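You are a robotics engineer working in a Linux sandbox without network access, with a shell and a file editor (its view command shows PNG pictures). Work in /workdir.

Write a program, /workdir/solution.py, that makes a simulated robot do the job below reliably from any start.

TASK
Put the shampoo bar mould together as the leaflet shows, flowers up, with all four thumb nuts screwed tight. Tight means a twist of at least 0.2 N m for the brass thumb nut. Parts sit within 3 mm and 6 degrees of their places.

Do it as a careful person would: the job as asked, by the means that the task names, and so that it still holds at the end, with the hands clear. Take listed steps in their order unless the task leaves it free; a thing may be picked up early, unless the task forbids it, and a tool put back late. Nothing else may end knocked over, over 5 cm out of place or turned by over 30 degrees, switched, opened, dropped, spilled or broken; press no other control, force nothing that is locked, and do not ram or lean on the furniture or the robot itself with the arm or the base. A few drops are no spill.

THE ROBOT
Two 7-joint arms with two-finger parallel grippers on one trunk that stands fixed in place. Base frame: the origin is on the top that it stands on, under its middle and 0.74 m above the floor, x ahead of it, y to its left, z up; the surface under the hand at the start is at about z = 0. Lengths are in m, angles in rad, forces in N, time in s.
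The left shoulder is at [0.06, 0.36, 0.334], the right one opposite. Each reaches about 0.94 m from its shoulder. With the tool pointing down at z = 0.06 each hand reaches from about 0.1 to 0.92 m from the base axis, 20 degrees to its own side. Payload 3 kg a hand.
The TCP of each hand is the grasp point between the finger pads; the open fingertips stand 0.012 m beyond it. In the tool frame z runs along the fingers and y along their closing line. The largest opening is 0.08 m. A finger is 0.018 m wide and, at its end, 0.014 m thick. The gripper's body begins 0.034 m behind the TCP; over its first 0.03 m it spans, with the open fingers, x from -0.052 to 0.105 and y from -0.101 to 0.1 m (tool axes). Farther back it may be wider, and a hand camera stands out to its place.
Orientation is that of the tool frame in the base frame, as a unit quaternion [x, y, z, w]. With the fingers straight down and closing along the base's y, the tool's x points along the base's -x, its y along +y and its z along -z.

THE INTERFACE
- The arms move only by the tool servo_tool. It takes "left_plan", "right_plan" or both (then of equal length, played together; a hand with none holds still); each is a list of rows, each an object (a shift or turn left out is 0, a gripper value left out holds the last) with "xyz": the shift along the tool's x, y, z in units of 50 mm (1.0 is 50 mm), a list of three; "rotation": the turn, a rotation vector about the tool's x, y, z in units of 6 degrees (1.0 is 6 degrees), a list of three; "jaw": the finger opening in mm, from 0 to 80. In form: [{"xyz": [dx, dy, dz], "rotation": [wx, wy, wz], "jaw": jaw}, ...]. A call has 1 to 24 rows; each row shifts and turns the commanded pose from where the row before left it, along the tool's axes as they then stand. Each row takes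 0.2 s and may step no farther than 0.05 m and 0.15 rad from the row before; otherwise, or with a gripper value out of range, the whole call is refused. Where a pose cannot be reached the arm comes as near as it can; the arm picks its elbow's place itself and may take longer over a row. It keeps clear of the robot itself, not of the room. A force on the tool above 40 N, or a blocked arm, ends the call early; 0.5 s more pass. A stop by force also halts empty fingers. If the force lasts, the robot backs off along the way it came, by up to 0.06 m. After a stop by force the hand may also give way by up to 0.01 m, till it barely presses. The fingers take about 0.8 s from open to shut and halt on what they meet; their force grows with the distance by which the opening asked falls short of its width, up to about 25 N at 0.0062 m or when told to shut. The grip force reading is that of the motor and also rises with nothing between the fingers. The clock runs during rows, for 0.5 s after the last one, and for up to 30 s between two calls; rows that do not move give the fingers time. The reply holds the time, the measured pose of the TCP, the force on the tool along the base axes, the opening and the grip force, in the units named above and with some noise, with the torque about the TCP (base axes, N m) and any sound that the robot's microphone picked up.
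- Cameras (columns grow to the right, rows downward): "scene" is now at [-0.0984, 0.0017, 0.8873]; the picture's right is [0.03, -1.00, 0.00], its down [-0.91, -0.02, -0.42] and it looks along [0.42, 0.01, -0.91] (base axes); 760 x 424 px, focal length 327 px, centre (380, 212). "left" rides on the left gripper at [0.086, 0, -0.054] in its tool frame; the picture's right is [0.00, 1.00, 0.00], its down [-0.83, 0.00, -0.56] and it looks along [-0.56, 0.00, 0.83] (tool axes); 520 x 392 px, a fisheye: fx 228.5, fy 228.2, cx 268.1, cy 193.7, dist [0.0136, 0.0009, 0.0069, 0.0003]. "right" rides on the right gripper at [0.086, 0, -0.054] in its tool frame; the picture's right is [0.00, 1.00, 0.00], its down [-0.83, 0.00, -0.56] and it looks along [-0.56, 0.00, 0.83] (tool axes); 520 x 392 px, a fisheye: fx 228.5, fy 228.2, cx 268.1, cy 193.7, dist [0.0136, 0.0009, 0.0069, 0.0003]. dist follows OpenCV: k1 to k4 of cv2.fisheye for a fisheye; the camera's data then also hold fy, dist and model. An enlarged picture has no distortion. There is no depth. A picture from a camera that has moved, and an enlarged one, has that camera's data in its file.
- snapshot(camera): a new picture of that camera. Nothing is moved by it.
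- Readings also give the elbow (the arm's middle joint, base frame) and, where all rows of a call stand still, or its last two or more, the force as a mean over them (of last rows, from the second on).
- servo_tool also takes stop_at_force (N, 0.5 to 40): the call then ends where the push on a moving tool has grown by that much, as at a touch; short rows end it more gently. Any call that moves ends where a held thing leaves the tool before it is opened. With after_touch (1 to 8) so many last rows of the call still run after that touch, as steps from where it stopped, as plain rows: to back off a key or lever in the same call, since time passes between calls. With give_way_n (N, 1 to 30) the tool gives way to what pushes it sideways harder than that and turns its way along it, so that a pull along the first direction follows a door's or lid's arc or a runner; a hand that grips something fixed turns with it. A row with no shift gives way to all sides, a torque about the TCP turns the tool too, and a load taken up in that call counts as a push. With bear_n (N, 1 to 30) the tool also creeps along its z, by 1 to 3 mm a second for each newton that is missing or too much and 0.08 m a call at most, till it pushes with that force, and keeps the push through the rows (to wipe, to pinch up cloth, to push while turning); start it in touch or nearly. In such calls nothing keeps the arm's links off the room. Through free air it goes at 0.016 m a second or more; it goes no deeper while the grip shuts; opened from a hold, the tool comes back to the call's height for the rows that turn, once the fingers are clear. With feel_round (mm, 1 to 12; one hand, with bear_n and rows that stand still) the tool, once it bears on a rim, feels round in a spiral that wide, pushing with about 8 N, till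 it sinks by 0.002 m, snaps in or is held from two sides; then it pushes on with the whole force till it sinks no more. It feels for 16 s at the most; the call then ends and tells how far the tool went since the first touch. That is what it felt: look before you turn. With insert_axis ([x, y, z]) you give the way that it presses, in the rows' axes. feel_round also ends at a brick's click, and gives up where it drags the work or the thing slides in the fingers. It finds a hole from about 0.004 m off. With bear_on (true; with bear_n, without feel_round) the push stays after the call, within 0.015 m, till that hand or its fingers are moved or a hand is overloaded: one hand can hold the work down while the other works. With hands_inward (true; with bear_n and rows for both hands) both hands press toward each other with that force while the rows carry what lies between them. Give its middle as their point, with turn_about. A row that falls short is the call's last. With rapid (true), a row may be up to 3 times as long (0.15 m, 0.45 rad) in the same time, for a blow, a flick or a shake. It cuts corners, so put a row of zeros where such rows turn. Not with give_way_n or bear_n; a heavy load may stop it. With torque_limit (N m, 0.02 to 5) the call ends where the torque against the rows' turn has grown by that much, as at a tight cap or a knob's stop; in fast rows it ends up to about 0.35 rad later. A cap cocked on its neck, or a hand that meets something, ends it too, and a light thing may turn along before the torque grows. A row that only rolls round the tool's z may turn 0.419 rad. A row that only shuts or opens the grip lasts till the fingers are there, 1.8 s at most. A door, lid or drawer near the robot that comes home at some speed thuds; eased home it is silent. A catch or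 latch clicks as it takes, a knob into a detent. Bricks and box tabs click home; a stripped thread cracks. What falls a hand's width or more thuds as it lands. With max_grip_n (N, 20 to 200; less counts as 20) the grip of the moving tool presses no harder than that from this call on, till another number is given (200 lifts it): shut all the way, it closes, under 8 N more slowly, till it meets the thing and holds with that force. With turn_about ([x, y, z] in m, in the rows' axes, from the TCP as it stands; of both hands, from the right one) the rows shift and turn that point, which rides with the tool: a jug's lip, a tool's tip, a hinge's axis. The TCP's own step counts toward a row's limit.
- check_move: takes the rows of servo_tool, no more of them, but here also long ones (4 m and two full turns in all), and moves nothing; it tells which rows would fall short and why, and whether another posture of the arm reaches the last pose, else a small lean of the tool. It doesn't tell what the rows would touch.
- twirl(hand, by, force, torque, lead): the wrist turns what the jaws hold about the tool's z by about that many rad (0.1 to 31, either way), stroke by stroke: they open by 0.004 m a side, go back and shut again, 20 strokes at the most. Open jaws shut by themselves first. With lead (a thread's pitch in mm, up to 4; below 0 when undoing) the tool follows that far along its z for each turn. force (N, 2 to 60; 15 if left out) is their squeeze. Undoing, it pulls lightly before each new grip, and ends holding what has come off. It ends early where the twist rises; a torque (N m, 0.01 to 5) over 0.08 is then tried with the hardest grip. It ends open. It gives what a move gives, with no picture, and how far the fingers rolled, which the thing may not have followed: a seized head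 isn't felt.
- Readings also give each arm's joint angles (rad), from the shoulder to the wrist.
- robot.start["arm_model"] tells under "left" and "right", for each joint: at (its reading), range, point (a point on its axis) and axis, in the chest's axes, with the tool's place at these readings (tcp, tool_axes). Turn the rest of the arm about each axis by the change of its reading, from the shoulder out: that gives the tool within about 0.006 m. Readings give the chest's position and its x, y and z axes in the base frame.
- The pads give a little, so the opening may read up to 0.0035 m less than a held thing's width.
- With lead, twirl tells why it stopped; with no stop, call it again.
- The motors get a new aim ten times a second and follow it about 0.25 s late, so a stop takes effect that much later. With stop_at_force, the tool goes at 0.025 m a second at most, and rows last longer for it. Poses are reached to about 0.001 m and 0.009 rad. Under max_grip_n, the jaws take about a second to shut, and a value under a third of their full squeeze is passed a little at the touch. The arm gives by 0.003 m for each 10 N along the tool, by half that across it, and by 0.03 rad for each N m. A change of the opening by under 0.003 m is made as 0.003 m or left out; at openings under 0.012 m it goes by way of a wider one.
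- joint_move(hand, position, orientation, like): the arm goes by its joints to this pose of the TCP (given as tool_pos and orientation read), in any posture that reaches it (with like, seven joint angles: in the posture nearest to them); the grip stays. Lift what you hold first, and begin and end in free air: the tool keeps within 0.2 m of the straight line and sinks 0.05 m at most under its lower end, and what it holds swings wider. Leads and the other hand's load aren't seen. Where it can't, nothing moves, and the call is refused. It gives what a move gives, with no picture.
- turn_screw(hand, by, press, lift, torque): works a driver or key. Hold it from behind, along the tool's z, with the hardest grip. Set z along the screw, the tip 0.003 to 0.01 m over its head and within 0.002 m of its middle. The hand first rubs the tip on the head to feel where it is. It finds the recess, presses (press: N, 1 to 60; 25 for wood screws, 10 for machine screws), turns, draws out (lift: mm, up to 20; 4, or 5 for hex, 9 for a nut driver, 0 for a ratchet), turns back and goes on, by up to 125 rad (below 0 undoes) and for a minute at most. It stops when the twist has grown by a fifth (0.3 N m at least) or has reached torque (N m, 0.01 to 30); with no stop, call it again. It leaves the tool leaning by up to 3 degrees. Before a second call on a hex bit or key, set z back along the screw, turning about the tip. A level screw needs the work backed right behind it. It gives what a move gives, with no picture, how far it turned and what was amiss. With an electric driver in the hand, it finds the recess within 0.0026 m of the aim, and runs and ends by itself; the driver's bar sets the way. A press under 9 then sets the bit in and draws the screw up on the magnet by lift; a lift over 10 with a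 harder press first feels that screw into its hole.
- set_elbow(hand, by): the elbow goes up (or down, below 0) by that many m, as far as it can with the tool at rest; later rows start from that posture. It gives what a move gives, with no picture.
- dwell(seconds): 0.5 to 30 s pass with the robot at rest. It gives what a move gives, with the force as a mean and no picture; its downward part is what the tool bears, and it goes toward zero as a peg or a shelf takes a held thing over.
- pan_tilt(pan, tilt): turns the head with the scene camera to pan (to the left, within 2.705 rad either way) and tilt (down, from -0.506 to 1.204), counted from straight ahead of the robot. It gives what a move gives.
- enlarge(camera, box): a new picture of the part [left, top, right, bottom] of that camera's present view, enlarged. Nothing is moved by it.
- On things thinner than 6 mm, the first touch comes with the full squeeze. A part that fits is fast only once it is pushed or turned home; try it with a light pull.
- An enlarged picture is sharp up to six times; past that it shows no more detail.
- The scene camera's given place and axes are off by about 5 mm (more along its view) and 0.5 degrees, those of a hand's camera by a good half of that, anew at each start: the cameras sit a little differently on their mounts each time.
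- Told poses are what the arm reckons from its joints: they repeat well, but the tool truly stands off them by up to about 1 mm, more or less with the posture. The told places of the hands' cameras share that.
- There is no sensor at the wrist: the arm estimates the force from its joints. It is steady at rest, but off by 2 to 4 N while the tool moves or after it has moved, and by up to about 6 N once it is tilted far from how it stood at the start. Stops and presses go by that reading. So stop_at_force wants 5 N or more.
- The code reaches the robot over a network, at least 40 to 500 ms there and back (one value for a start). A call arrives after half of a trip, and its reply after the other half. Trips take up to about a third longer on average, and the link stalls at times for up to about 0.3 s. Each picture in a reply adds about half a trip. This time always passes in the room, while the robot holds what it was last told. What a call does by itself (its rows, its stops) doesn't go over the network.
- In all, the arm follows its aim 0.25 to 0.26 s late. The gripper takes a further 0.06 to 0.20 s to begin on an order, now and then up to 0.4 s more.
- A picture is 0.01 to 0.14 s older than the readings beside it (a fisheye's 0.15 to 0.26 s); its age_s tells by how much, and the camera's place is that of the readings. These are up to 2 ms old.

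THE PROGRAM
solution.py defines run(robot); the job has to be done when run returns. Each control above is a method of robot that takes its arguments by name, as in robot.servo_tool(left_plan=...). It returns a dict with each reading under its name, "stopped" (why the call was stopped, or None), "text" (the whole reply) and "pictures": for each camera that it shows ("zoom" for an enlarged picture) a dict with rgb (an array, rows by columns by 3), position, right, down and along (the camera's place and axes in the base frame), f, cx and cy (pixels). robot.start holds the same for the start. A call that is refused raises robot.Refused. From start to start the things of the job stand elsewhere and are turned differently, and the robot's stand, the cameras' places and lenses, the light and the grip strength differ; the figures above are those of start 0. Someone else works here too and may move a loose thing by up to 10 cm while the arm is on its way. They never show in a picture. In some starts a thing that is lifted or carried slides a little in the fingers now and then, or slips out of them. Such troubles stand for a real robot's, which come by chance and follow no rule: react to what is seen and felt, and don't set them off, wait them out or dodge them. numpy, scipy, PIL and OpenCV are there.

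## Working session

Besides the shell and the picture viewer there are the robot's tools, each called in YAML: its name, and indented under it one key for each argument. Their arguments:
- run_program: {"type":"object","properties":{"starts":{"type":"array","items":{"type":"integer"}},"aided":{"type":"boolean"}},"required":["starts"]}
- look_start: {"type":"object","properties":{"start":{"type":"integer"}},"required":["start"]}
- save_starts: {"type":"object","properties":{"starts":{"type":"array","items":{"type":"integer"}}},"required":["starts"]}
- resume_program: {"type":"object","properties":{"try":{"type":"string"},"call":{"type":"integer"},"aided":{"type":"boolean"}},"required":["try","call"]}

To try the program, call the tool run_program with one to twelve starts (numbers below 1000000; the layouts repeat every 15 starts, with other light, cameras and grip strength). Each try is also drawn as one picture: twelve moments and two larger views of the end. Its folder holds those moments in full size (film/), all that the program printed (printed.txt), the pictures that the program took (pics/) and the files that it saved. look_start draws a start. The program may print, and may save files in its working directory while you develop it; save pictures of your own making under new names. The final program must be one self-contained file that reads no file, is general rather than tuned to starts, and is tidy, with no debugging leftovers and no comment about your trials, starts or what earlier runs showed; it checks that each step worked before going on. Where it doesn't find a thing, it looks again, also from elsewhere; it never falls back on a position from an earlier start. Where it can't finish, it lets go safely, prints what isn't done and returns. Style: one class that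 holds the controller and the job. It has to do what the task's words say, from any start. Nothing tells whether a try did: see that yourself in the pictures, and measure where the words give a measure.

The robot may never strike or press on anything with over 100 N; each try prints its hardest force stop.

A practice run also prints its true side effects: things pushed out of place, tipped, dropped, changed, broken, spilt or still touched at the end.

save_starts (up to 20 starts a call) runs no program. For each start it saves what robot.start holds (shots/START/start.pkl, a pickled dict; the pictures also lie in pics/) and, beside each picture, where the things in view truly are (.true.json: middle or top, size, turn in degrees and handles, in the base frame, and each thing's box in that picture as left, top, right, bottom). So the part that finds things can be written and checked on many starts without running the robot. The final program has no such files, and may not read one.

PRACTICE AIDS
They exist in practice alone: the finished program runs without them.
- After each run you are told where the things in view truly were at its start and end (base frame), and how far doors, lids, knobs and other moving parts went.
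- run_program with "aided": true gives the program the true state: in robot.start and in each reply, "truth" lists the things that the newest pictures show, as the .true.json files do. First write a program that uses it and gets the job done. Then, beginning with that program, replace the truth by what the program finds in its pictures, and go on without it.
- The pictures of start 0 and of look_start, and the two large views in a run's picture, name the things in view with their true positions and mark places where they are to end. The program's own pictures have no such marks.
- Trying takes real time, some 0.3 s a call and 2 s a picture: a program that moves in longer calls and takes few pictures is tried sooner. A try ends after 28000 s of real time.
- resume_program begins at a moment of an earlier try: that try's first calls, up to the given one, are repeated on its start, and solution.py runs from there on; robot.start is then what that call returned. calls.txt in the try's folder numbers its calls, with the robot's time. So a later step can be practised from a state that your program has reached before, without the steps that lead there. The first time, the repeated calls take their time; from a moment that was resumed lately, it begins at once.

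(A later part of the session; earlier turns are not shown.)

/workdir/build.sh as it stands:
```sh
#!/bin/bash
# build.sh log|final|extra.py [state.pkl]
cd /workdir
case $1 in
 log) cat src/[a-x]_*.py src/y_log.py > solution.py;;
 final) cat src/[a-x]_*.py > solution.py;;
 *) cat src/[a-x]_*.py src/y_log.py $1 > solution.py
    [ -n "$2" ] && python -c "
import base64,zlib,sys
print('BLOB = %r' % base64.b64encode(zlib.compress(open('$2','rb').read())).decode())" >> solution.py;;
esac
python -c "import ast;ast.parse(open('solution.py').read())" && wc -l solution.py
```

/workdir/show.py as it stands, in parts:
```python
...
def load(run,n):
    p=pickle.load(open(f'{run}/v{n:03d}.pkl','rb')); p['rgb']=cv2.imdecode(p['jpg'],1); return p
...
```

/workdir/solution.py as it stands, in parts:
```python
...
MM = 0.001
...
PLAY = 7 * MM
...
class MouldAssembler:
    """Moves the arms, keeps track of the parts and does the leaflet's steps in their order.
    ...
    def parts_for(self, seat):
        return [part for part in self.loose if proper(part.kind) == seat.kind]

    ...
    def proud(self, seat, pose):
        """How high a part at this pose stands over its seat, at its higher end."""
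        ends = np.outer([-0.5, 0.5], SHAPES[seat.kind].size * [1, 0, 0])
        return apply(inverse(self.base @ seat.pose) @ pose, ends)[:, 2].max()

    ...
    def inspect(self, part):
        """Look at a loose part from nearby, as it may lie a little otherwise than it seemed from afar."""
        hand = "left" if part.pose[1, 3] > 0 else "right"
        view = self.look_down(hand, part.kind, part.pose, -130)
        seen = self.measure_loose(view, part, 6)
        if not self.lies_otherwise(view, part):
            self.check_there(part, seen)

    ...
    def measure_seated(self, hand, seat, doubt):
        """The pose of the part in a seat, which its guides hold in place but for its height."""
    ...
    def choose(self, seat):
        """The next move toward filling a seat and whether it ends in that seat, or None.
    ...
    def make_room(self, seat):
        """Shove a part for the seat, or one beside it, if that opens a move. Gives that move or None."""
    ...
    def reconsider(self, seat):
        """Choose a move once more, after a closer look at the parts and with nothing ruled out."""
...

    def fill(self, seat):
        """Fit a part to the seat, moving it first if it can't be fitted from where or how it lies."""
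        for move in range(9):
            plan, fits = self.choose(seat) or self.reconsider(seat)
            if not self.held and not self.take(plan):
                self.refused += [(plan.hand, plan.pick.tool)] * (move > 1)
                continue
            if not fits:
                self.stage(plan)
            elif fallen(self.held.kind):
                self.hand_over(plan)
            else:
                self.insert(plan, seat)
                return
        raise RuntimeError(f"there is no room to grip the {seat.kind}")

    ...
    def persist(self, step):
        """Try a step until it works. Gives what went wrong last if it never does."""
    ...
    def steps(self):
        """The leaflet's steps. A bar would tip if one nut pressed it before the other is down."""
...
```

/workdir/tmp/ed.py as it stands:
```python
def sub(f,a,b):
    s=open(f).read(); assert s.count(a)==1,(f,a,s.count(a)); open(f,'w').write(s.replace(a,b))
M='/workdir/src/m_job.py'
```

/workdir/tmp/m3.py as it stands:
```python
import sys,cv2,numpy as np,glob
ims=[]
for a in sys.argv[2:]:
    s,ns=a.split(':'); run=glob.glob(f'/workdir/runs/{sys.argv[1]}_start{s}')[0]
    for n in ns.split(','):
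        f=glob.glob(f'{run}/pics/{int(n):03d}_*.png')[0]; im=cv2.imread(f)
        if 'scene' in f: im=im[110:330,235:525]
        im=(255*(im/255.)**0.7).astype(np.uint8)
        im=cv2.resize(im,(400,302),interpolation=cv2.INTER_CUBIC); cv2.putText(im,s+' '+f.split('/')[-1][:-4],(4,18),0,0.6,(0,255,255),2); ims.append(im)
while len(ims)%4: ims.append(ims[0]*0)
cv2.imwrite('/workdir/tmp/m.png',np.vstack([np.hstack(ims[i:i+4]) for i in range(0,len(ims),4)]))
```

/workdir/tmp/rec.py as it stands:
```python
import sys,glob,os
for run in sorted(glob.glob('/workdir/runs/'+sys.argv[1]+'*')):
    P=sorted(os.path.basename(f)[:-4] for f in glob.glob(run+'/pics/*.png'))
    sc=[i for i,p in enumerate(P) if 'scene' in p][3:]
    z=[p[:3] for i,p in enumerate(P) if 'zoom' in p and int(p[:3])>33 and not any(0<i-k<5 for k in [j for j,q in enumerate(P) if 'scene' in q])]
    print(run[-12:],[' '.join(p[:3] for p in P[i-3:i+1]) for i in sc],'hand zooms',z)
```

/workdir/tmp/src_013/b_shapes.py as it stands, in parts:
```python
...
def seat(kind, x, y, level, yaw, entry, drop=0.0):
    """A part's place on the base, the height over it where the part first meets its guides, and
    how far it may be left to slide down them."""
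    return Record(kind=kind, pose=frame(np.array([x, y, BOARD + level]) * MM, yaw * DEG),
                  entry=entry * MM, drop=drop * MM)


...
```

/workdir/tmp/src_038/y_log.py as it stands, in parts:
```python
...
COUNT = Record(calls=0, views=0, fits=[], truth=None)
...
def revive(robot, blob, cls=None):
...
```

```bash
cd /workdir && cmp solution.py tmp/solution_038.py && echo same; diff tmp/solution_037.py solution.py; awk '{ if (length($0) > 110) print FILENAME": "FNR": "length($0) }' solution.py; python -m pyflakes solution.py 2>/dev/null; grep -n "MISHAP\|STOP\|SHOVE\|HANDED\|DONE" runs/039_start214/log.txt | cut -c1-200
```

```text
same
836a837
> FINGER_WIDTH = 18 * MM
1457,1458c1458,1462
<         """How the hand can come to a pose and leave it along a way, and at what cost, or None."""
<         arm, width = self.arms[hand], SHAPES[kind].size[1]
---
>         """How the hand can come to a pose and leave it along a way, and at what cost, or None.
> 
>         The fingers open round a part of this kind, if one is given.
>         """
>         arm, width = self.arms[hand], SHAPES[kind].size[1] if kind else 0
1589a1594,1610
>     def plan_shoves(self, part):
>         """The pushes on its ends that slide a part along the mat without its meeting anything."""
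>         if raised(part.pose) or tilt_of(part.pose) > TIPPED / 4:
>             return
>         size, mat = SHAPES[part.kind].size, self.room.mat
>         behind = [-(size[0] + FINGER_WIDTH) / 2 - PLAY, 0, min(size[2] / 3, 4 * MM) + FINGERTIP]
>         for length, end, turn, hand in itertools.product((0.09, 0.05), (0, np.pi), (0, np.pi), HANDS):
>             around, facing = self.obstacles(hand, part), part.pose @ frame(yaw=end)
>             way, tool = facing[:3, 0], facing @ frame(behind, turn) @ DOWNWARD
>             path = [shifted(part.pose, done * way) for done in np.linspace(0, length, 5)]
>             rooms = [gap(placed(SHAPES[part.kind].boxes, pose), around, MM) for pose in path]
>             margin = min((mat.half - np.abs(inverse(mat.pose) @ pose)[:2, 3]).min() for pose in path)
>             first, last = (self.approach(hand, shifted(tool, done * way), UP, None, around)
>                            for done in (0, length + PLAY))
>             if first and last and min(rooms) > rooms[0] - MM and margin > size[0] / 4:
>                 yield Record(hand=hand, part=part, way=way, first=first, last=last, goal=path[-1])
> 
1609a1631,1643
>     def make_room(self, seat):
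>         """Shove a part for the seat, or one beside it, if that opens a move. Gives that move or None."""
>         wanted = joined(boxes_of(part) for part in self.parts_for(seat))
>         for part in [part for part in self.loose if gap(boxes_of(part), wanted) < 0.025]:
>             lay = part.pose
>             for plan in list(self.plan_shoves(part)):
>                 part.pose = plan.goal
>                 if self.choose(seat):
>                     self.shove(plan)
>                     return self.choose(seat)
>             part.pose = lay
>         return None
> 
1615c1649
<         choice = self.choose(seat)
---
>         choice = self.choose(seat) or not self.held and self.make_room(seat)
1714a1749,1761
> 
>     def shove(self, plan):
>         """Push a part along with the shut fingers, and look where it has got to."""
>         hand = plan.hand
>         self.travel(hand, plan.first.hover)
>         self.servo(hand, [jaw_row(0)])
>         self.reach(hand, plan.first.hover)
>         self.reach(hand, plan.first.tool, step=0.005, stop_at_force=8)
>         self.slide(hand, plan.last.tool, step=0.005, stop_at_force=10)
>         self.reach(hand, shifted(self.arms[hand].aim, -PLAY * plan.way))
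>         self.reach(hand, shifted(self.arms[hand].aim, HOVER * UP), step=0.025)
>         self.servo(hand, [jaw_row(NUT_OPENING)])
>         self.inspect(plan.part)
107:DONE set_up  fitted 4 call 25 t 248 real 149 s
118:SHOVE left [ 494.9  302.4   25.  -179.3    0.3 -179.8] [ 279.   299.8    7.8 -179.3    0.3    0.2]
133:SHOVED [ 279.2  299.2    8.3 -178.9    0.3    0.5] truth-est [-1.2 -0.2 -0.3] yaw -0.1 tilt 90
166:HANDED long wall [42.   0.  40.3  0.   0.   0. ]
188:DONE fill long wall fitted 5 call 69 t 344 real 506 s
220:HANDED long wall [ 27.    0.   46.3 180.    0.    0. ]
242:DONE fill long wall fitted 6 call 99 t 397 real 332 s
245:DONE clear_away  fitted 6 call 101 t 403 real 23 s
```

run_program:
  starts: [219,220,221,222,223,224,225,226,227,228]

```text
start 219: the program ran to its end; ended at 1172 s after 654 calls; force stops 0; side effects: none; picture: runs/040_start219/film.png
truly, at the start (base frame, m): mould base middle [0.316, 0.115, 0.053], turned 1.0 degrees; flower plate middle [0.428, -0.07, 0.013], turned 0.0 degrees; short wall middle [0.368, 0.372, 0.034], turned 0.0 degrees; long wall middle [0.401, 0.299, 0.031], turned 179.0 degrees; short divider middle [0.428, -0.205, 0.026], turned 0.0 degrees; clamp bar middle [0.356, 0.516, 0.013], turned 51.0 degrees; flower plate middle [0.428, -0.148, 0.013], turned 0.0 degrees; short wall middle [0.368, 0.418, 0.034], turned 0.0 degrees; long wall middle [0.368, 0.326, 0.031], turned 0.0 degrees; short divider middle [0.428, -0.252, 0.026], turned 0.0 degrees; clamp bar middle [0.308, -0.15, 0.014], turned -90.0 degrees; long divider middle [0.493, 0.11, 0.031], turned -90.0 degrees; brass thumb nut middle [0.119, 0.036, 0.007], turned 65.0 degrees; brass thumb nut middle [0.063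, -0.12, 0.007], turned 49.0 degrees; brass thumb nut middle [0.113, -0.209, 0.007], turned -11.0 degrees; brass thumb nut middle [0.305, -0.323, 0.007], turned 29.0 degrees
truly, at the end (base frame, m): mould base middle [0.307, 0.116, 0.053], turned 1.0 degrees; flower plate middle [0.307, 0.09, 0.033], turned 1.0 degrees; short wall middle [0.222, 0.115, 0.049], turned 91.0 degrees; long wall middle [0.307, 0.058, 0.051], turned -179.0 degrees; short divider middle [0.279, 0.116, 0.056], turned 91.0 degrees; clamp bar middle [0.406, 0.118, 0.08], turned -89.0 degrees; flower plate middle [0.306, 0.144, 0.033], turned 1.0 degrees; short wall middle [0.392, 0.118, 0.049], turned -89.0 degrees; long wall middle [0.306, 0.174, 0.051], turned 1.0 degrees; short divider middle [0.333, 0.117, 0.056], turned -89.0 degrees; clamp bar middle [0.206, 0.116, 0.08], turned -89.0 degrees; long divider middle [0.306, 0.116, 0.051], turned 1.0 degrees; brass thumb nut middle [0.206, 0.191, 0.093], turned -26.0 degrees; brass thumb nut middle [0.406, 0.194, 0.093], turned 137.0 degrees; brass thumb nut middle [0.408, 0.042, 0.093], turned 22.0 degrees; brass thumb nut middle [0.208, 0.039, 0.093], turned 175.0 degrees

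start 220: the program ran to its end; ended at 1226 s after 639 calls; force stops 0; side effects: none; picture: runs/040_start220/film.png
truly, at the start (base frame, m): mould base middle [0.333, 0.01, 0.053], turned -90.0 degrees; flower plate middle [0.428, -0.17, 0.013], turned 0.0 degrees; short wall middle [0.368, 0.272, 0.034], turned 0.0 degrees; long wall middle [0.39, 0.18, 0.031], turned -171.0 degrees; short divider middle [0.428, -0.305, 0.026], turned 0.0 degrees; clamp bar middle [0.399, 0.393, 0.014], turned 156.0 degrees; flower plate middle [0.428, -0.248, 0.013], turned 0.0 degrees; short wall middle [0.368, 0.318, 0.034], turned 0.0 degrees; long wall middle [0.368, 0.226, 0.031], turned 0.0 degrees; short divider middle [0.428, -0.352, 0.026], turned 0.0 degrees; clamp bar middle [0.308, -0.25, 0.014], turned -90.0 degrees; long divider middle [0.493, 0.01, 0.031], turned -90.0 degrees; brass thumb nut middle [0.268, -0.156, 0.015], turned 83.0 degrees; brass thumb nut middle [0.135, -0.187, 0.007], turned 175.0 degrees; brass thumb nut middle [0.258, -0.399, 0.009], turned -140.0 degrees; brass thumb nut middle [0.27, -0.309, 0.015], turned 166.0 degrees
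truly, at the end (base frame, m): mould base middle [0.334, 0.004, 0.053], turned -90.0 degrees; flower plate middle [0.307, 0.003, 0.033], turned -90.0 degrees; short wall middle [0.333, 0.089, 0.049], turned -179.0 degrees; long wall middle [0.392, 0.005, 0.051], turned -90.0 degrees; short divider middle [0.334, 0.031, 0.056], turned -179.0 degrees; clamp bar middle [0.336, -0.097, 0.08], turned -179.0 degrees; flower plate middle [0.361, 0.004, 0.033], turned 91.0 degrees; short wall middle [0.335, -0.081, 0.049], turned 1.0 degrees; long wall middle [0.276, 0.003, 0.051], turned 90.0 degrees; short divider middle [0.334, -0.023, 0.056], turned -179.0 degrees; clamp bar middle [0.333, 0.104, 0.08], turned 1.0 degrees; long divider middle [0.334, 0.003, 0.051], turned -89.0 degrees; brass thumb nut middle [0.259, -0.097, 0.093], turned -3.0 degrees; brass thumb nut middle [0.409, 0.105, 0.093], turned 76.0 degrees; brass thumb nut middle [0.411, -0.095, 0.093], turned -154.0 degrees; brass thumb nut middle [0.257, 0.103, 0.093], turned 145.0 degrees

start 221: the program ran to its end; ended at 1087 s after 612 calls; force stops 0; side effects: none; picture: runs/040_start221/film.png
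truly, at the start (base frame, m): mould base middle [0.3, 0.125, 0.053], turned -8.0 degrees; flower plate middle [0.438, -0.074, 0.013], turned 0.0 degrees; short wall middle [0.379, 0.369, 0.034], turned 0.0 degrees; long wall middle [0.379, 0.277, 0.031], turned 0.0 degrees; short divider middle [0.437, -0.209, 0.026], turned 0.0 degrees; clamp bar middle [0.468, 0.502, 0.014], turned 161.0 degrees; flower plate middle [0.437, -0.152, 0.013], turned 0.0 degrees; short wall middle [0.38, 0.415, 0.034], turned 0.0 degrees; long wall middle [0.379, 0.323, 0.031], turned 0.0 degrees; short divider middle [0.437, -0.256, 0.026], turned 0.0 degrees; clamp bar middle [0.317, -0.153, 0.014], turned -90.0 degrees; long divider middle [0.503, 0.106, 0.031], turned -90.0 degrees; brass thumb nut middle [0.299, -0.027, 0.015], turned -128.0 degrees; brass thumb nut middle [0.192, -0.1, 0.007], turned 158.0 degrees; brass thumb nut middle [0.28, -0.164, 0.015], turned -96.0 degrees; brass thumb nut middle [0.2, -0.165, 0.007], turned 92.0 degrees
truly, at the end (base frame, m): mould base middle [0.295, 0.124, 0.052], turned -10.0 degrees; flower plate middle [0.291, 0.098, 0.032], turned -10.0 degrees; short wall middle [0.212, 0.139, 0.046], turned -100.0 degrees; long wall middle [0.286, 0.067, 0.05], turned 170.0 degrees; short divider middle [0.268, 0.129, 0.054], turned 80.0 degrees; clamp bar middle [0.196, 0.142, 0.078], turned 81.0 degrees; flower plate middle [0.3, 0.151, 0.032], turned -10.0 degrees; short wall middle [0.379, 0.109, 0.049], turned -100.0 degrees; long wall middle [0.305, 0.181, 0.05], turned -10.0 degrees; short divider middle [0.321, 0.119, 0.055], turned 80.0 degrees; clamp bar middle [0.393, 0.107, 0.081], turned -100.0 degrees; long divider middle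 [0.295, 0.124, 0.05], turned -10.0 degrees; brass thumb nut middle [0.209, 0.216, 0.091], turned -70.0 degrees; brass thumb nut middle [0.406, 0.182, 0.094], turned 33.0 degrees; brass thumb nut middle [0.183, 0.066, 0.091], turned 163.0 degrees; brass thumb nut middle [0.38, 0.032, 0.094], turned -8.0 degrees

start 222: the program ran to its end; ended at 1114 s after 630 calls; force stops 0; side effects: none; picture: runs/040_start222/film.png
truly, at the start (base frame, m): mould base middle [0.333, 0.11, 0.053], turned -90.0 degrees; flower plate middle [0.428, -0.07, 0.013], turned 0.0 degrees; short wall middle [0.368, 0.372, 0.034], turned 0.0 degrees; long wall middle [0.368, 0.28, 0.031], turned 0.0 degrees; short divider middle [0.428, -0.205, 0.026], turned 0.0 degrees; clamp bar middle [0.368, 0.468, 0.014], turned 0.0 degrees; flower plate middle [0.428, -0.148, 0.013], turned 0.0 degrees; short wall middle [0.368, 0.418, 0.034], turned 0.0 degrees; long wall middle [0.368, 0.326, 0.031], turned 0.0 degrees; short divider middle [0.428, -0.252, 0.026], turned 0.0 degrees; clamp bar middle [0.308, -0.15, 0.014], turned -90.0 degrees; long divider middle [0.493, 0.11, 0.031], turned -90.0 degrees; brass thumb nut middle [0.163, 0.019, 0.007], turned 158.0 degrees; brass thumb nut middle [0.245, -0.097, 0.015], turned -44.0 degrees; brass thumb nut middle [0.199, -0.254, 0.009], turned -53.0 degrees; brass thumb nut middle [0.273, -0.32, 0.007], turned -60.0 degrees
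truly, at the end (base frame, m): mould base middle [0.336, 0.11, 0.053], turned -90.0 degrees; flower plate middle [0.309, 0.11, 0.033], turned -91.0 degrees; short wall middle [0.336, 0.195, 0.049], turned 0.0 degrees; long wall middle [0.394, 0.11, 0.051], turned -90.0 degrees; short divider middle [0.336, 0.137, 0.056], turned 180.0 degrees; clamp bar middle [0.334, 0.011, 0.08], turned 180.0 degrees; flower plate middle [0.363, 0.11, 0.033], turned -90.0 degrees; short wall middle [0.335, 0.025, 0.049], turned 0.0 degrees; long wall middle [0.278, 0.111, 0.051], turned 90.0 degrees; short divider middle [0.336, 0.084, 0.056], turned 179.0 degrees; clamp bar middle [0.337, 0.21, 0.08], turned 180.0 degrees; long divider middle [0.336, 0.111, 0.051], turned -90.0 degrees; brass thumb nut middle [0.26, 0.211, 0.093], turned -101.0 degrees; brass thumb nut middle [0.412, 0.21, 0.093], turned 53.0 degrees; brass thumb nut middle [0.411, 0.01, 0.093], turned -58.0 degrees; brass thumb nut middle [0.259, 0.011, 0.093], turned 114.0 degrees

start 223: the program ran to its end; ended at 1129 s after 628 calls; force stops 0; side effects: none; picture: runs/040_start223/film.png
truly, at the start (base frame, m): mould base middle [0.314, 0.12, 0.053], turned -27.0 degrees; flower plate middle [0.428, -0.07, 0.013], turned 0.0 degrees; short wall middle [0.368, 0.372, 0.034], turned 0.0 degrees; long wall middle [0.368, 0.28, 0.031], turned 0.0 degrees; short divider middle [0.428, -0.205, 0.026], turned 0.0 degrees; clamp bar middle [0.368, 0.468, 0.014], turned 0.0 degrees; flower plate middle [0.428, -0.148, 0.013], turned 0.0 degrees; short wall middle [0.368, 0.418, 0.034], turned 0.0 degrees; long wall middle [0.368, 0.326, 0.031], turned 0.0 degrees; short divider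 middle [0.428, -0.252, 0.026], turned 0.0 degrees; clamp bar middle [0.308, -0.15, 0.014], turned -90.0 degrees; long divider middle [0.493, 0.11, 0.031], turned -90.0 degrees; brass thumb nut middle [0.12, 0.007, 0.007], turned -177.0 degrees; brass thumb nut middle [0.244, -0.106, 0.015], turned -168.0 degrees; brass thumb nut middle [0.242, -0.226, 0.015], turned 79.0 degrees; brass thumb nut middle [0.096, -0.159, 0.007], turned 34.0 degrees
truly, at the end (base frame, m): mould base middle [0.316, 0.119, 0.053], turned -26.0 degrees; flower plate middle [0.305, 0.094, 0.033], turned -26.0 degrees; short wall middle [0.24, 0.156, 0.049], turned 64.0 degrees; long wall middle [0.292, 0.067, 0.051], turned -26.0 degrees; short divider middle [0.293, 0.131, 0.056], turned -116.0 degrees; clamp bar middle [0.407, 0.075, 0.08], turned -116.0 degrees; flower plate middle [0.329, 0.143, 0.033], turned 154.0 degrees; short wall middle [0.393, 0.082, 0.049], turned -116.0 degrees; long wall middle [0.342, 0.171, 0.051], turned -26.0 degrees; short divider middle [0.341, 0.108, 0.056], turned -116.0 degrees; clamp bar middle [0.227, 0.163, 0.08], turned -116.0 degrees; long divider middle [0.317, 0.119, 0.051], turned 154.0 degrees; brass thumb nut middle [0.193, 0.094, 0.093], turned 165.0 degrees; brass thumb nut middle [0.26, 0.231, 0.093], turned 73.0 degrees; brass thumb nut middle [0.373, 0.007, 0.093], turned 139.0 degrees; brass thumb nut middle [0.44, 0.143, 0.093], turned -10.0 degrees

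start 224: the program ran to its end; ended at 321 s after 139 calls; force stops 0; side effects: none; picture: runs/040_start224/film.png
truly, at the start (base frame, m): mould base middle [0.321, 0.132, 0.053], turned -163.0 degrees; flower plate middle [0.428, -0.07, 0.013], turned 0.0 degrees; short wall middle [0.368, 0.372, 0.034], turned 0.0 degrees; long wall middle [0.368, 0.28, 0.031], turned 0.0 degrees; short divider middle [0.428, -0.205, 0.026], turned 0.0 degrees; clamp bar middle [0.416, 0.516, 0.013], turned -10.0 degrees; flower plate middle [0.428, -0.148, 0.013], turned 0.0 degrees; short wall middle [0.368, 0.418, 0.034], turned 0.0 degrees; long wall middle [0.357, 0.306, 0.031], turned 180.0 degrees; short divider middle [0.428, -0.252, 0.026], turned 0.0 degrees; clamp bar middle [0.233, -0.11, 0.014], turned 177.0 degrees; long divider middle [0.493, 0.11, 0.031], turned -90.0 degrees; brass thumb nut middle [0.125, 0.001, 0.007], turned -98.0 degrees; brass thumb nut middle [0.198, -0.152, 0.009], turned 90.0 degrees; brass thumb nut middle [0.144, -0.198, 0.007], turned 68.0 degrees; brass thumb nut middle [0.294, -0.238, 0.015], turned -159.0 degrees
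truly, at the end (base frame, m): mould base middle [0.321, 0.132, 0.053], turned -163.0 degrees; flower plate middle [0.329, 0.106, 0.033], turned -162.0 degrees; short wall middle [0.368, 0.372, 0.034], turned 0.0 degrees; long wall middle [0.368, 0.28, 0.031], turned 0.0 degrees; short divider middle [0.428, -0.205, 0.026], turned 0.0 degrees; clamp bar middle [0.416, 0.516, 0.013], turned -10.0 degrees; flower plate middle [0.313, 0.157, 0.033], turned -163.0 degrees; short wall middle [0.368, 0.418, 0.034], turned 0.0 degrees; long wall middle [0.357, 0.306, 0.031], turned 180.0 degrees; short divider middle [0.428, -0.252, 0.026], turned 0.0 degrees; clamp bar middle [0.233, -0.11, 0.014], turned 177.0 degrees; long divider middle [0.493, 0.11, 0.031], turned -90.0 degrees; brass thumb nut middle [0.125, 0.001, 0.007], turned -98.0 degrees; brass thumb nut middle [0.198, -0.152, 0.009], turned 90.0 degrees; brass thumb nut middle [0.144, -0.198, 0.007], turned 68.0 degrees; brass thumb nut middle [0.294, -0.238, 0.015], turned -159.0 degrees
Stopped, as no flower plate is found that can be taken. Not done: fit a flower plate; fit a short wall; fit a short wall; fit a long wall; fit a long wall; fit a long divider; fit a short divider; fit a short divider; fit a clamp bar; fit a clamp bar; fit a thumb nut; run down a thumb nut; fit a thumb nut; tighten a thumb nut; tighten a thumb nut; fit a thumb nut; run down a thumb nut; fit a thumb nut; tighten a thumb nut; tighten a thumb nut

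start 225: the program ran to its end; ended at 1482 s after 696 calls; force stops 0; side effects: none; picture: runs/040_start225/film.png
truly, at the start (base frame, m): mould base middle [0.307, 0.104, 0.053], turned 167.0 degrees; flower plate middle [0.428, -0.07, 0.013], turned 0.0 degrees; short wall middle [0.368, 0.372, 0.034], turned 0.0 degrees; long wall middle [0.368, 0.28, 0.031], turned 0.0 degrees; short divider middle [0.428, -0.205, 0.026], turned 0.0 degrees; clamp bar middle [0.458, 0.498, 0.014], turned -18.0 degrees; flower plate middle [0.428, -0.148, 0.013], turned 0.0 degrees; short wall middle [0.368, 0.418, 0.034], turned 0.0 degrees; long wall middle [0.368, 0.326, 0.031], turned 0.0 degrees; short divider middle [0.428, -0.252, 0.026], turned 0.0 degrees; clamp bar middle [0.308, -0.15, 0.014], turned -90.0 degrees; long divider middle [0.493, 0.11, 0.031], turned -90.0 degrees; brass thumb nut middle [0.269, -0.045, 0.015], turned -5.0 degrees; brass thumb nut middle [0.121, -0.136, 0.007], turned 20.0 degrees; brass thumb nut middle [0.241, -0.32, 0.007], turned 108.0 degrees; brass thumb nut middle [0.125, -0.241, 0.007], turned 83.0 degrees
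truly, at the end (base frame, m): mould base middle [0.309, 0.102, 0.053], turned 165.0 degrees; flower plate middle [0.302, 0.076, 0.033], turned -15.0 degrees; short wall middle [0.227, 0.124, 0.049], turned -105.0 degrees; long wall middle [0.294, 0.046, 0.051], turned 165.0 degrees; short divider middle [0.283, 0.109, 0.056], turned -105.0 degrees; clamp bar middle [0.213, 0.128, 0.08], turned -105.0 degrees; flower plate middle [0.316, 0.128, 0.033], turned -15.0 degrees; short wall middle [0.391, 0.08, 0.049], turned -105.0 degrees; long wall middle [0.324, 0.158, 0.051], turned -15.0 degrees; short divider middle [0.335, 0.095, 0.056], turned -105.0 degrees; clamp bar middle [0.406, 0.077, 0.08], turned -105.0 degrees; long divider middle [0.309, 0.102, 0.051], turned -15.0 degrees; brass thumb nut middle [0.192, 0.054, 0.093], turned 161.0 degrees; brass thumb nut middle [0.386, 0.003, 0.093], turned -82.0 degrees; brass thumb nut middle [0.232, 0.201, 0.093], turned -59.0 degrees; brass thumb nut middle [0.425, 0.15, 0.093], turned 11.0 degrees

start 226: the program ran to its end; ended at 1049 s after 646 calls; force stops 0; side effects: none; picture: runs/040_start226/film.png
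truly, at the start (base frame, m): mould base middle [0.284, 0.112, 0.053], turned 97.0 degrees; flower plate middle [0.428, -0.07, 0.013], turned 0.0 degrees; short wall middle [0.368, 0.372, 0.034], turned 0.0 degrees; long wall middle [0.368, 0.28, 0.031], turned 0.0 degrees; short divider middle [0.428, -0.205, 0.026], turned 0.0 degrees; clamp bar middle [0.379, 0.505, 0.014], turned 7.0 degrees; flower plate middle [0.428, -0.148, 0.013], turned 0.0 degrees; short wall middle [0.368, 0.418, 0.034], turned 0.0 degrees; long wall middle [0.368, 0.326, 0.031], turned 0.0 degrees; short divider middle [0.428, -0.252, 0.026], turned 0.0 degrees; clamp bar middle [0.308, -0.15, 0.014], turned -90.0 degrees; long divider middle [0.493, 0.11, 0.031], turned -90.0 degrees; brass thumb nut middle [0.097, -0.019, 0.007], turned -63.0 degrees; brass thumb nut middle [0.231, -0.155, 0.015], turned -76.0 degrees; brass thumb nut middle [0.273, -0.324, 0.007], turned -179.0 degrees; brass thumb nut middle [0.164, -0.176, 0.007], turned 29.0 degrees
truly, at the end (base frame, m): mould base middle [0.286, 0.109, 0.053], turned 96.0 degrees; flower plate middle [0.259, 0.106, 0.033], turned 96.0 degrees; short wall middle [0.277, 0.193, 0.049], turned -174.0 degrees; long wall middle [0.228, 0.102, 0.051], turned -84.0 degrees; short divider middle [0.283, 0.136, 0.056], turned 6.0 degrees; clamp bar middle [0.296, 0.01, 0.08], turned -174.0 degrees; flower plate middle [0.312, 0.112, 0.033], turned 96.0 degrees; short wall middle [0.295, 0.024, 0.049], turned 6.0 degrees; long wall middle [0.344, 0.115, 0.051], turned 96.0 degrees; short divider middle [0.289, 0.082, 0.056], turned -174.0 degrees; clamp bar middle [0.275, 0.208, 0.08], turned -174.0 degrees; long divider middle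 [0.286, 0.109, 0.051], turned -84.0 degrees; brass thumb nut middle [0.199, 0.2, 0.093], turned -68.0 degrees; brass thumb nut middle [0.35, 0.216, 0.093], turned -123.0 degrees; brass thumb nut middle [0.372, 0.018, 0.093], turned -69.0 degrees; brass thumb nut middle [0.221, 0.001, 0.093], turned 124.0 degrees

start 227: the program ran to its end; ended at 1018 s after 616 calls; force stops 0; side effects: none; picture: runs/040_start227/film.png
truly, at the start (base frame, m): mould base middle [0.283, 0.11, 0.053], turned -90.0 degrees; flower plate middle [0.378, -0.07, 0.013], turned 0.0 degrees; short wall middle [0.318, 0.372, 0.034], turned 0.0 degrees; long wall middle [0.318, 0.28, 0.031], turned 0.0 degrees; short divider middle [0.378, -0.205, 0.026], turned 0.0 degrees; clamp bar middle [0.318, 0.468, 0.014], turned 0.0 degrees; flower plate middle [0.378, -0.148, 0.013], turned 0.0 degrees; short wall middle [0.318, 0.418, 0.034], turned 0.0 degrees; long wall middle [0.318, 0.326, 0.031], turned 0.0 degrees; short divider middle [0.378, -0.252, 0.026], turned 0.0 degrees; clamp bar middle [0.232, -0.133, 0.014], turned -83.0 degrees; long divider middle [0.443, 0.11, 0.031], turned -90.0 degrees; brass thumb nut middle [0.117, -0.011, 0.007], turned 167.0 degrees; brass thumb nut middle [0.111, -0.101, 0.007], turned -30.0 degrees; brass thumb nut middle [0.195, -0.315, 0.007], turned 115.0 degrees; brass thumb nut middle [0.248, -0.319, 0.007], turned -174.0 degrees
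truly, at the end (base frame, m): mould base middle [0.28, 0.11, 0.053], turned -91.0 degrees; flower plate middle [0.253, 0.111, 0.033], turned -91.0 degrees; short wall middle [0.283, 0.195, 0.049], turned -1.0 degrees; long wall middle [0.338, 0.109, 0.051], turned 88.0 degrees; short divider middle [0.281, 0.137, 0.056], turned -2.0 degrees; clamp bar middle [0.278, 0.01, 0.08], turned -2.0 degrees; flower plate middle [0.307, 0.109, 0.033], turned 88.0 degrees; short wall middle [0.278, 0.025, 0.049], turned -2.0 degrees; long wall middle [0.223, 0.112, 0.051], turned -92.0 degrees; short divider middle [0.279, 0.083, 0.056], turned 178.0 degrees; clamp bar middle [0.283, 0.21, 0.08], turned -1.0 degrees; long divider middle [0.28, 0.11, 0.051], turned -92.0 degrees; brass thumb nut middle [0.207, 0.212, 0.093], turned 141.0 degrees; brass thumb nut middle [0.359, 0.208, 0.093], turned -39.0 degrees; brass thumb nut middle [0.354, 0.008, 0.093], turned 6.0 degrees; brass thumb nut middle [0.202, 0.012, 0.093], turned -90.0 degrees

start 228: the program ran to its end; ended at 1316 s after 701 calls; force stops 0; side effects: none; picture: runs/040_start228/film.png
truly, at the start (base frame, m): mould base middle [0.271, 0.143, 0.053], turned -48.0 degrees; flower plate middle [0.428, -0.07, 0.013], turned 0.0 degrees; short wall middle [0.368, 0.372, 0.034], turned 0.0 degrees; long wall middle [0.458, 0.096, 0.031], turned 96.0 degrees; short divider middle [0.428, -0.205, 0.026], turned 0.0 degrees; clamp bar middle [0.371, 0.501, 0.014], turned -3.0 degrees; flower plate middle [0.428, -0.148, 0.013], turned 0.0 degrees; short wall middle [0.368, 0.418, 0.034], turned 0.0 degrees; long wall middle [0.368, 0.326, 0.031], turned 0.0 degrees; short divider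 middle [0.428, -0.252, 0.026], turned 0.0 degrees; clamp bar middle [0.308, -0.15, 0.014], turned -90.0 degrees; long divider middle [0.493, 0.11, 0.031], turned -90.0 degrees; brass thumb nut middle [0.135, -0.047, 0.007], turned -92.0 degrees; brass thumb nut middle [0.214, -0.125, 0.015], turned 72.0 degrees; brass thumb nut middle [0.251, -0.285, 0.015], turned -4.0 degrees; brass thumb nut middle [0.213, -0.191, 0.015], turned -146.0 degrees
truly, at the end (base frame, m): mould base middle [0.275, 0.142, 0.053], turned -49.0 degrees; flower plate middle [0.255, 0.125, 0.033], turned 131.0 degrees; short wall middle [0.219, 0.206, 0.049], turned -139.0 degrees; long wall middle [0.319, 0.181, 0.051], turned 131.0 degrees; short divider middle [0.258, 0.163, 0.056], turned 41.0 degrees; clamp bar middle [0.341, 0.068, 0.08], turned 41.0 degrees; flower plate middle [0.295, 0.161, 0.033], turned 131.0 degrees; short wall middle [0.331, 0.079, 0.049], turned 41.0 degrees; long wall middle [0.232, 0.104, 0.051], turned -49.0 degrees; short divider middle [0.294, 0.122, 0.056], turned 41.0 degrees; clamp bar middle [0.21, 0.218, 0.08], turned -139.0 degrees; long divider middle [0.276, 0.142, 0.051], turned -49.0 degrees; brass thumb nut middle [0.152, 0.168, 0.093], turned 83.0 degrees; brass thumb nut middle [0.398, 0.117, 0.093], turned -88.0 degrees; brass thumb nut middle [0.266, 0.268, 0.093], turned -146.0 degrees; brass thumb nut middle [0.284, 0.017, 0.093], turned -104.0 degrees
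```

```bash
cd /workdir; export PYTHONPATH=$PYTHONPATH:.:tmp; python tmp/rec.py 040; cmp solution.py runs/040_start219/solution.py && echo same
```

```text
040_start219 [] hand zooms []
040_start220 [] hand zooms []
040_start221 ['066 075 077 081'] hand zooms []
040_start222 [] hand zooms []
040_start223 ['057 064 066 076', '289 291 299 301'] hand zooms []
040_start224 ['064 066 075 082', '101 106 111 113', '116 117 120 122', '125 126 129 131', '134 135 138 140', '143 144 147 149', '152 153 155 158'] hand zooms ['101', '111', '120', '129', '138', '147', '155', '164']
040_start225 ['058 065 067 078', '082 086 088 098', '319 321 328 330', '560 568 570 573'] hand zooms []
040_start226 ['037 041 043 053'] hand zooms ['036', '037']
040_start227 [] hand zooms []
040_start228 ['057 062 065 076'] hand zooms []
same
```

```bash
cd /workdir && export PYTHONPATH=$PYTHONPATH:.:tmp OMP_NUM_THREADS=1; ls runs/040_start224/pics | grep png | tr '\n' ' '; sed -n 44,100p runs/040_start224/calls.txt | tr '\n' ';'; python tmp/m3.py 040 224:58,64,66,75,84,86,91,93,95,101,111,120 2>&1 | tail -1
```

```text
000_left.png 000_right.png 000_scene.png 005_scene.png 006_zoom.png 007_zoom.png 008_zoom.png 009_zoom.png 012_zoom.png 014_zoom.png 017_zoom.png 021_zoom.png 023_zoom.png 026_zoom.png 028_scene.png 029_zoom.png 030_zoom.png 031_zoom.png 032_zoom.png 036_right.png 038_right.png 048_right.png 050_right.png 054_right.png 057_right.png 064_left.png 066_left.png 075_left.png 082_scene.png 083_zoom.png 084_zoom.png 085_zoom.png 086_zoom.png 090_left.png 095_left.png 097_left.png 101_zoom.png 106_right.png 111_zoom.png 113_scene.png 114_zoom.png 115_zoom.png 116_zoom.png 117_zoom.png 120_zoom.png 122_scene.png 123_zoom.png 124_zoom.png 125_zoom.png 126_zoom.png 129_zoom.png 131_scene.png 132_zoom.png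 133_zoom.png 134_zoom.png 135_zoom.png 138_zoom.png 140_scene.png 141_zoom.png 142_zoom.png 143_zoom.png 144_zoom.png 147_zoom.png 149_scene.png 150_zoom.png 151_zoom.png 152_zoom.png 153_zoom.png 155_zoom.png 158_scene.png 159_zoom.png 160_zoom.png 161_zoom.png 162_zoom.png 164_zoom.png 44 81.9 s snapshot;45 83.8 s servo_tool;46 85.4 s servo_tool;47 85.7 s snapshot;48 90.5 s servo_tool;49 94.8 s joint_move;50 97.2 s joint_move;51 98.9 s servo_tool;52 99.2 s snapshot;53 101.4 s servo_tool;54 101.6 s snapshot;55 104.0 s servo_tool;56 105.7 s servo_tool;57 107.3 s servo_tool;58 108.5 s servo_tool;59 109.9 s servo_tool;60 115.1 s joint_move;61 115.4 s snapshot;62 117.4 s servo_tool;63 118.6 s servo_tool;64 120.1 s servo_tool;65 124.0 s joint_move;66 124.3 s snapshot;67 124.7 s enlarge;68 125.2 s enlarge;69 125.7 s enlarge;70 126.1 s enlarge;71 143.1 s joint_move;72 144.7 s servo_tool;73 144.9 s snapshot;74 152.8 s servo_tool;75 154.1 s joint_move;76 155.7 s servo_tool;77 156.0 s snapshot;78 158.1 s servo_tool;79 158.4 s snapshot;80 162.1 s servo_tool;81 167.2 s joint_move;82 167.4 s enlarge;83 176.1 s joint_move;84 180.3 s joint_move;85 181.9 s servo_tool;86 182.2 s snapshot;87 185.1 s servo_tool;88 189.5 s joint_move;89 193.5 s joint_move;90 193.8 s enlarge;91 199.4 s joint_move;92 199.7 s snapshot;93 200.1 s enlarge;94 200.6 s enlarge;95 201.0 s enlarge;96 201.5 s enlarge;97 213.4 s joint_move;98 213.7 s enlarge;99 219.2 s joint_move;100 219.5 s snapshot;IndexError: list index out of range
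```

```bash
cd /workdir && export PYTHONPATH=$PYTHONPATH:.:tmp OMP_NUM_THREADS=1; python tmp/m3.py 040 224:64,66,75,86,90,95,97,101,106,111,117,120
```

```text
(no output)
```

View /workdir/tmp/m.png

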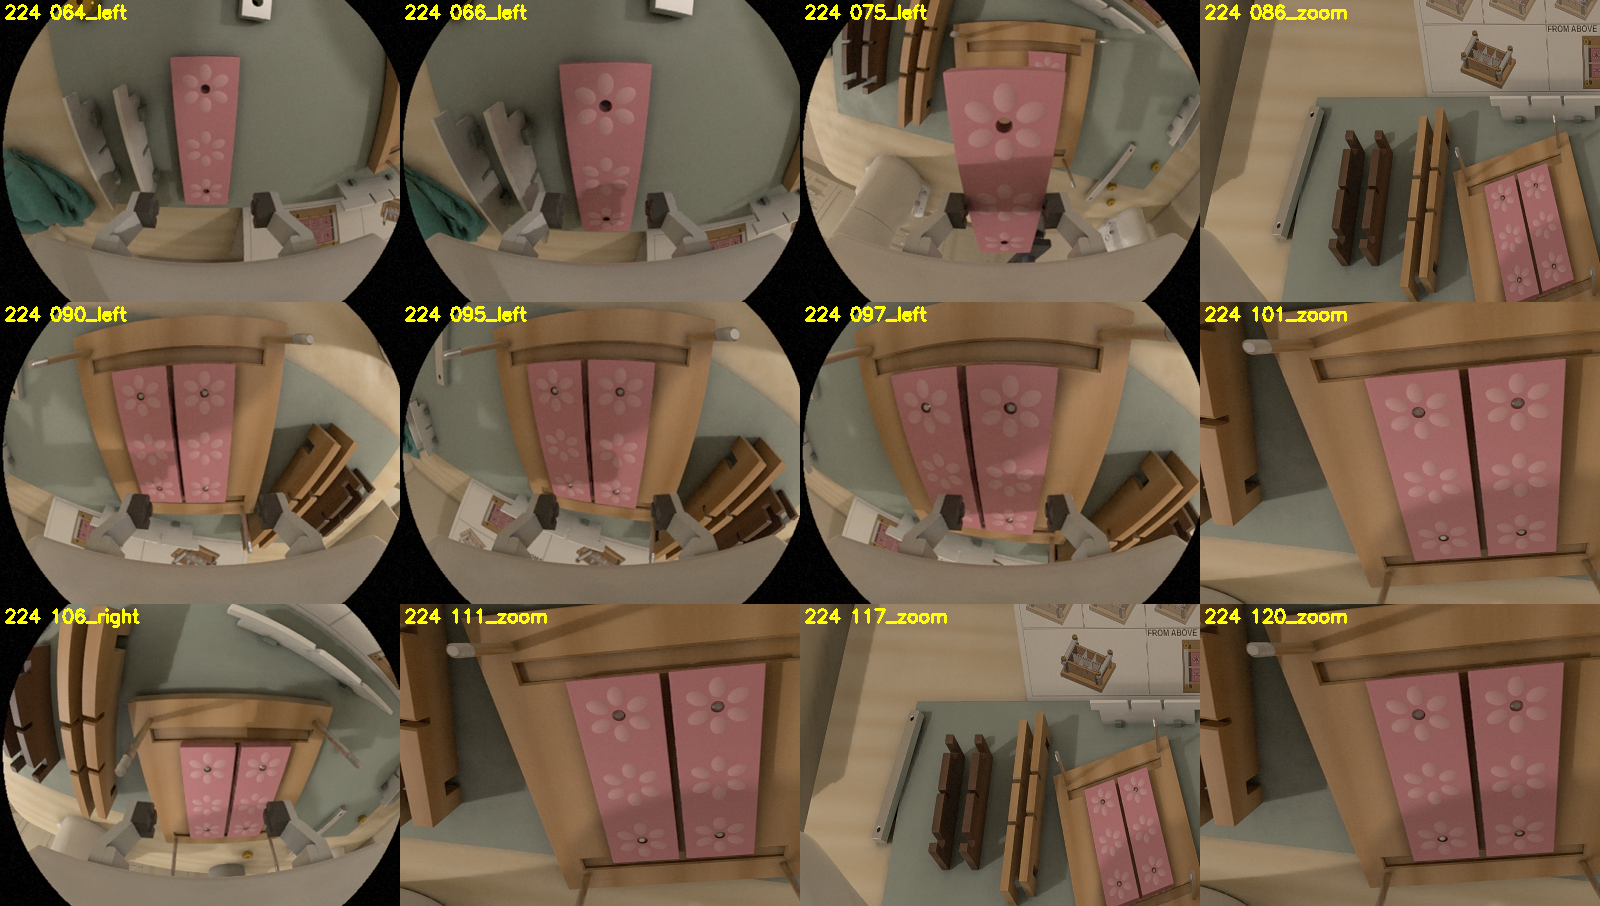

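save_starts:
  starts: [224]

```text
shots/224: start.pkl, pics/000_scene.true.json, pics/000_right.true.json, pics/000_left.true.json
```

```bash
cd /workdir && export PYTHONPATH=$PYTHONPATH:.:tmp OMP_NUM_THREADS=1; cp solution.py tmp/solution_040.py; python - <<'EOF'
from ed import *
sub(M,'''        choice = self.choose(seat) or not self.held and self.make_room(seat)
        if not choice:
            raise RuntimeError(f"no {seat.kind} is found that can be taken")
        return choice
''','''        return self.choose(seat) or not self.held and self.make_room(seat)
''')
sub(M,'''            plan, fits = self.choose(seat) or self.reconsider(seat)
''','''            choice = self.choose(seat) or self.reconsider(seat)
            if not choice:
                self.accept(seat)
                return
            plan, fits = choice
''')
sub(M,'''    def fill(self, seat):
''','''    def accept(self, seat):
        """Count a part that no hand can take as fitted, if it is seen to have fallen into its place."""
        for part in self.parts_for(seat):
            if np.linalg.norm((part.pose - self.base @ seat.pose)[:2, 3]) < 2 * PLAY:
                self.inspect(part)
                height = self.proud(seat, self.measure_seated(self.working, seat, 2))
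                if part.kind == seat.kind and height < seat.proud + MM:
                    self.loose = [lying for lying in self.loose if lying is not part]
                    self.fitted += 1
                    return
        raise RuntimeError(f"no {seat.kind} is found that can be taken")

    def fill(self, seat):
''')
EOF
./build.sh final; cp solution.py tmp/solution_041.py; python - <<'EOF'
import pickle
from solution import *
job=MouldAssembler(Record(start=pickle.load(open('shots/224/start.pkl','rb'))))
STATE = "arms body head_error working held room base holders vacated loose fitted refused mistaken effort".split()
job.fitted=1; job.working='left'
pickle.dump({k:getattr(job,k) for k in STATE},open('tmp/s224.pkl','wb'))
EOF
cat > tmp/x224.py <<'EOF'

MAX_MISHAPS = 2
CAP = 290
class Accepting(Logged):
    def accept(self, seat):
        print("accept at call", COUNT.calls)
        super().accept(seat)
def main(robot):
    job = revive(robot, BLOB, Accepting)
    def work():
        for name, step in [job.steps()[0], job.steps()[2]]:
            trouble = job.persist(step)
            print(name, trouble)
            if trouble: break
    return job, work
EOF
./build.sh tmp/x224.py tmp/s224.pkl
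```

```text
2077 solution.py
2228 solution.py
```

resume_program:
  try: "040_start224"
  call: 65

```text
start 224: the program ran to its end; ended at 294 s after 80 calls; force stops 0; side effects: none; picture: runs/042_start224/film.png
truly, at the start (base frame, m): mould base middle [0.321, 0.132, 0.053], turned -163.0 degrees; flower plate middle [0.428, -0.07, 0.013], turned 0.0 degrees; short wall middle [0.368, 0.372, 0.034], turned 0.0 degrees; long wall middle [0.368, 0.28, 0.031], turned 0.0 degrees; short divider middle [0.428, -0.205, 0.026], turned 0.0 degrees; clamp bar middle [0.416, 0.516, 0.013], turned -10.0 degrees; flower plate middle [0.428, -0.148, 0.013], turned 0.0 degrees; short wall middle [0.368, 0.418, 0.034], turned 0.0 degrees; long wall middle [0.357, 0.306, 0.031], turned 180.0 degrees; short divider middle [0.428, -0.252, 0.026], turned 0.0 degrees; clamp bar middle [0.233, -0.11, 0.014], turned 177.0 degrees; long divider middle [0.493, 0.11, 0.031], turned -90.0 degrees; brass thumb nut middle [0.125, 0.001, 0.007], turned -98.0 degrees; brass thumb nut middle [0.198, -0.152, 0.009], turned 90.0 degrees; brass thumb nut middle [0.144, -0.198, 0.007], turned 68.0 degrees; brass thumb nut middle [0.294, -0.238, 0.015], turned -159.0 degrees
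truly, at the end (base frame, m): mould base middle [0.321, 0.132, 0.053], turned -163.0 degrees; flower plate middle [0.329, 0.106, 0.033], turned -162.0 degrees; short wall middle [0.368, 0.372, 0.034], turned 0.0 degrees; long wall middle [0.368, 0.28, 0.031], turned 0.0 degrees; short divider middle [0.428, -0.205, 0.026], turned 0.0 degrees; clamp bar middle [0.416, 0.516, 0.013], turned -10.0 degrees; flower plate middle [0.313, 0.157, 0.033], turned -163.0 degrees; short wall middle [0.368, 0.418, 0.034], turned 0.0 degrees; long wall middle [0.357, 0.306, 0.031], turned 180.0 degrees; short divider middle [0.428, -0.252, 0.026], turned 0.0 degrees; clamp bar middle [0.233, -0.11, 0.014], turned 177.0 degrees; long divider middle [0.493, 0.11, 0.031], turned -90.0 degrees; brass thumb nut middle [0.125, 0.001, 0.007], turned -98.0 degrees; brass thumb nut middle [0.198, -0.152, 0.009], turned 90.0 degrees; brass thumb nut middle [0.144, -0.198, 0.007], turned 68.0 degrees; brass thumb nut middle [0.294, -0.238, 0.015], turned -159.0 degrees
find the parts None
mishap at call 35 fill flower plate : the flower plate doesn't stay in its place
mishap at call 52 fill flower plate : the flower plate doesn't stay in its place
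QUIT time cap
fitted 1 calls 80 views 36 time 293.4
```

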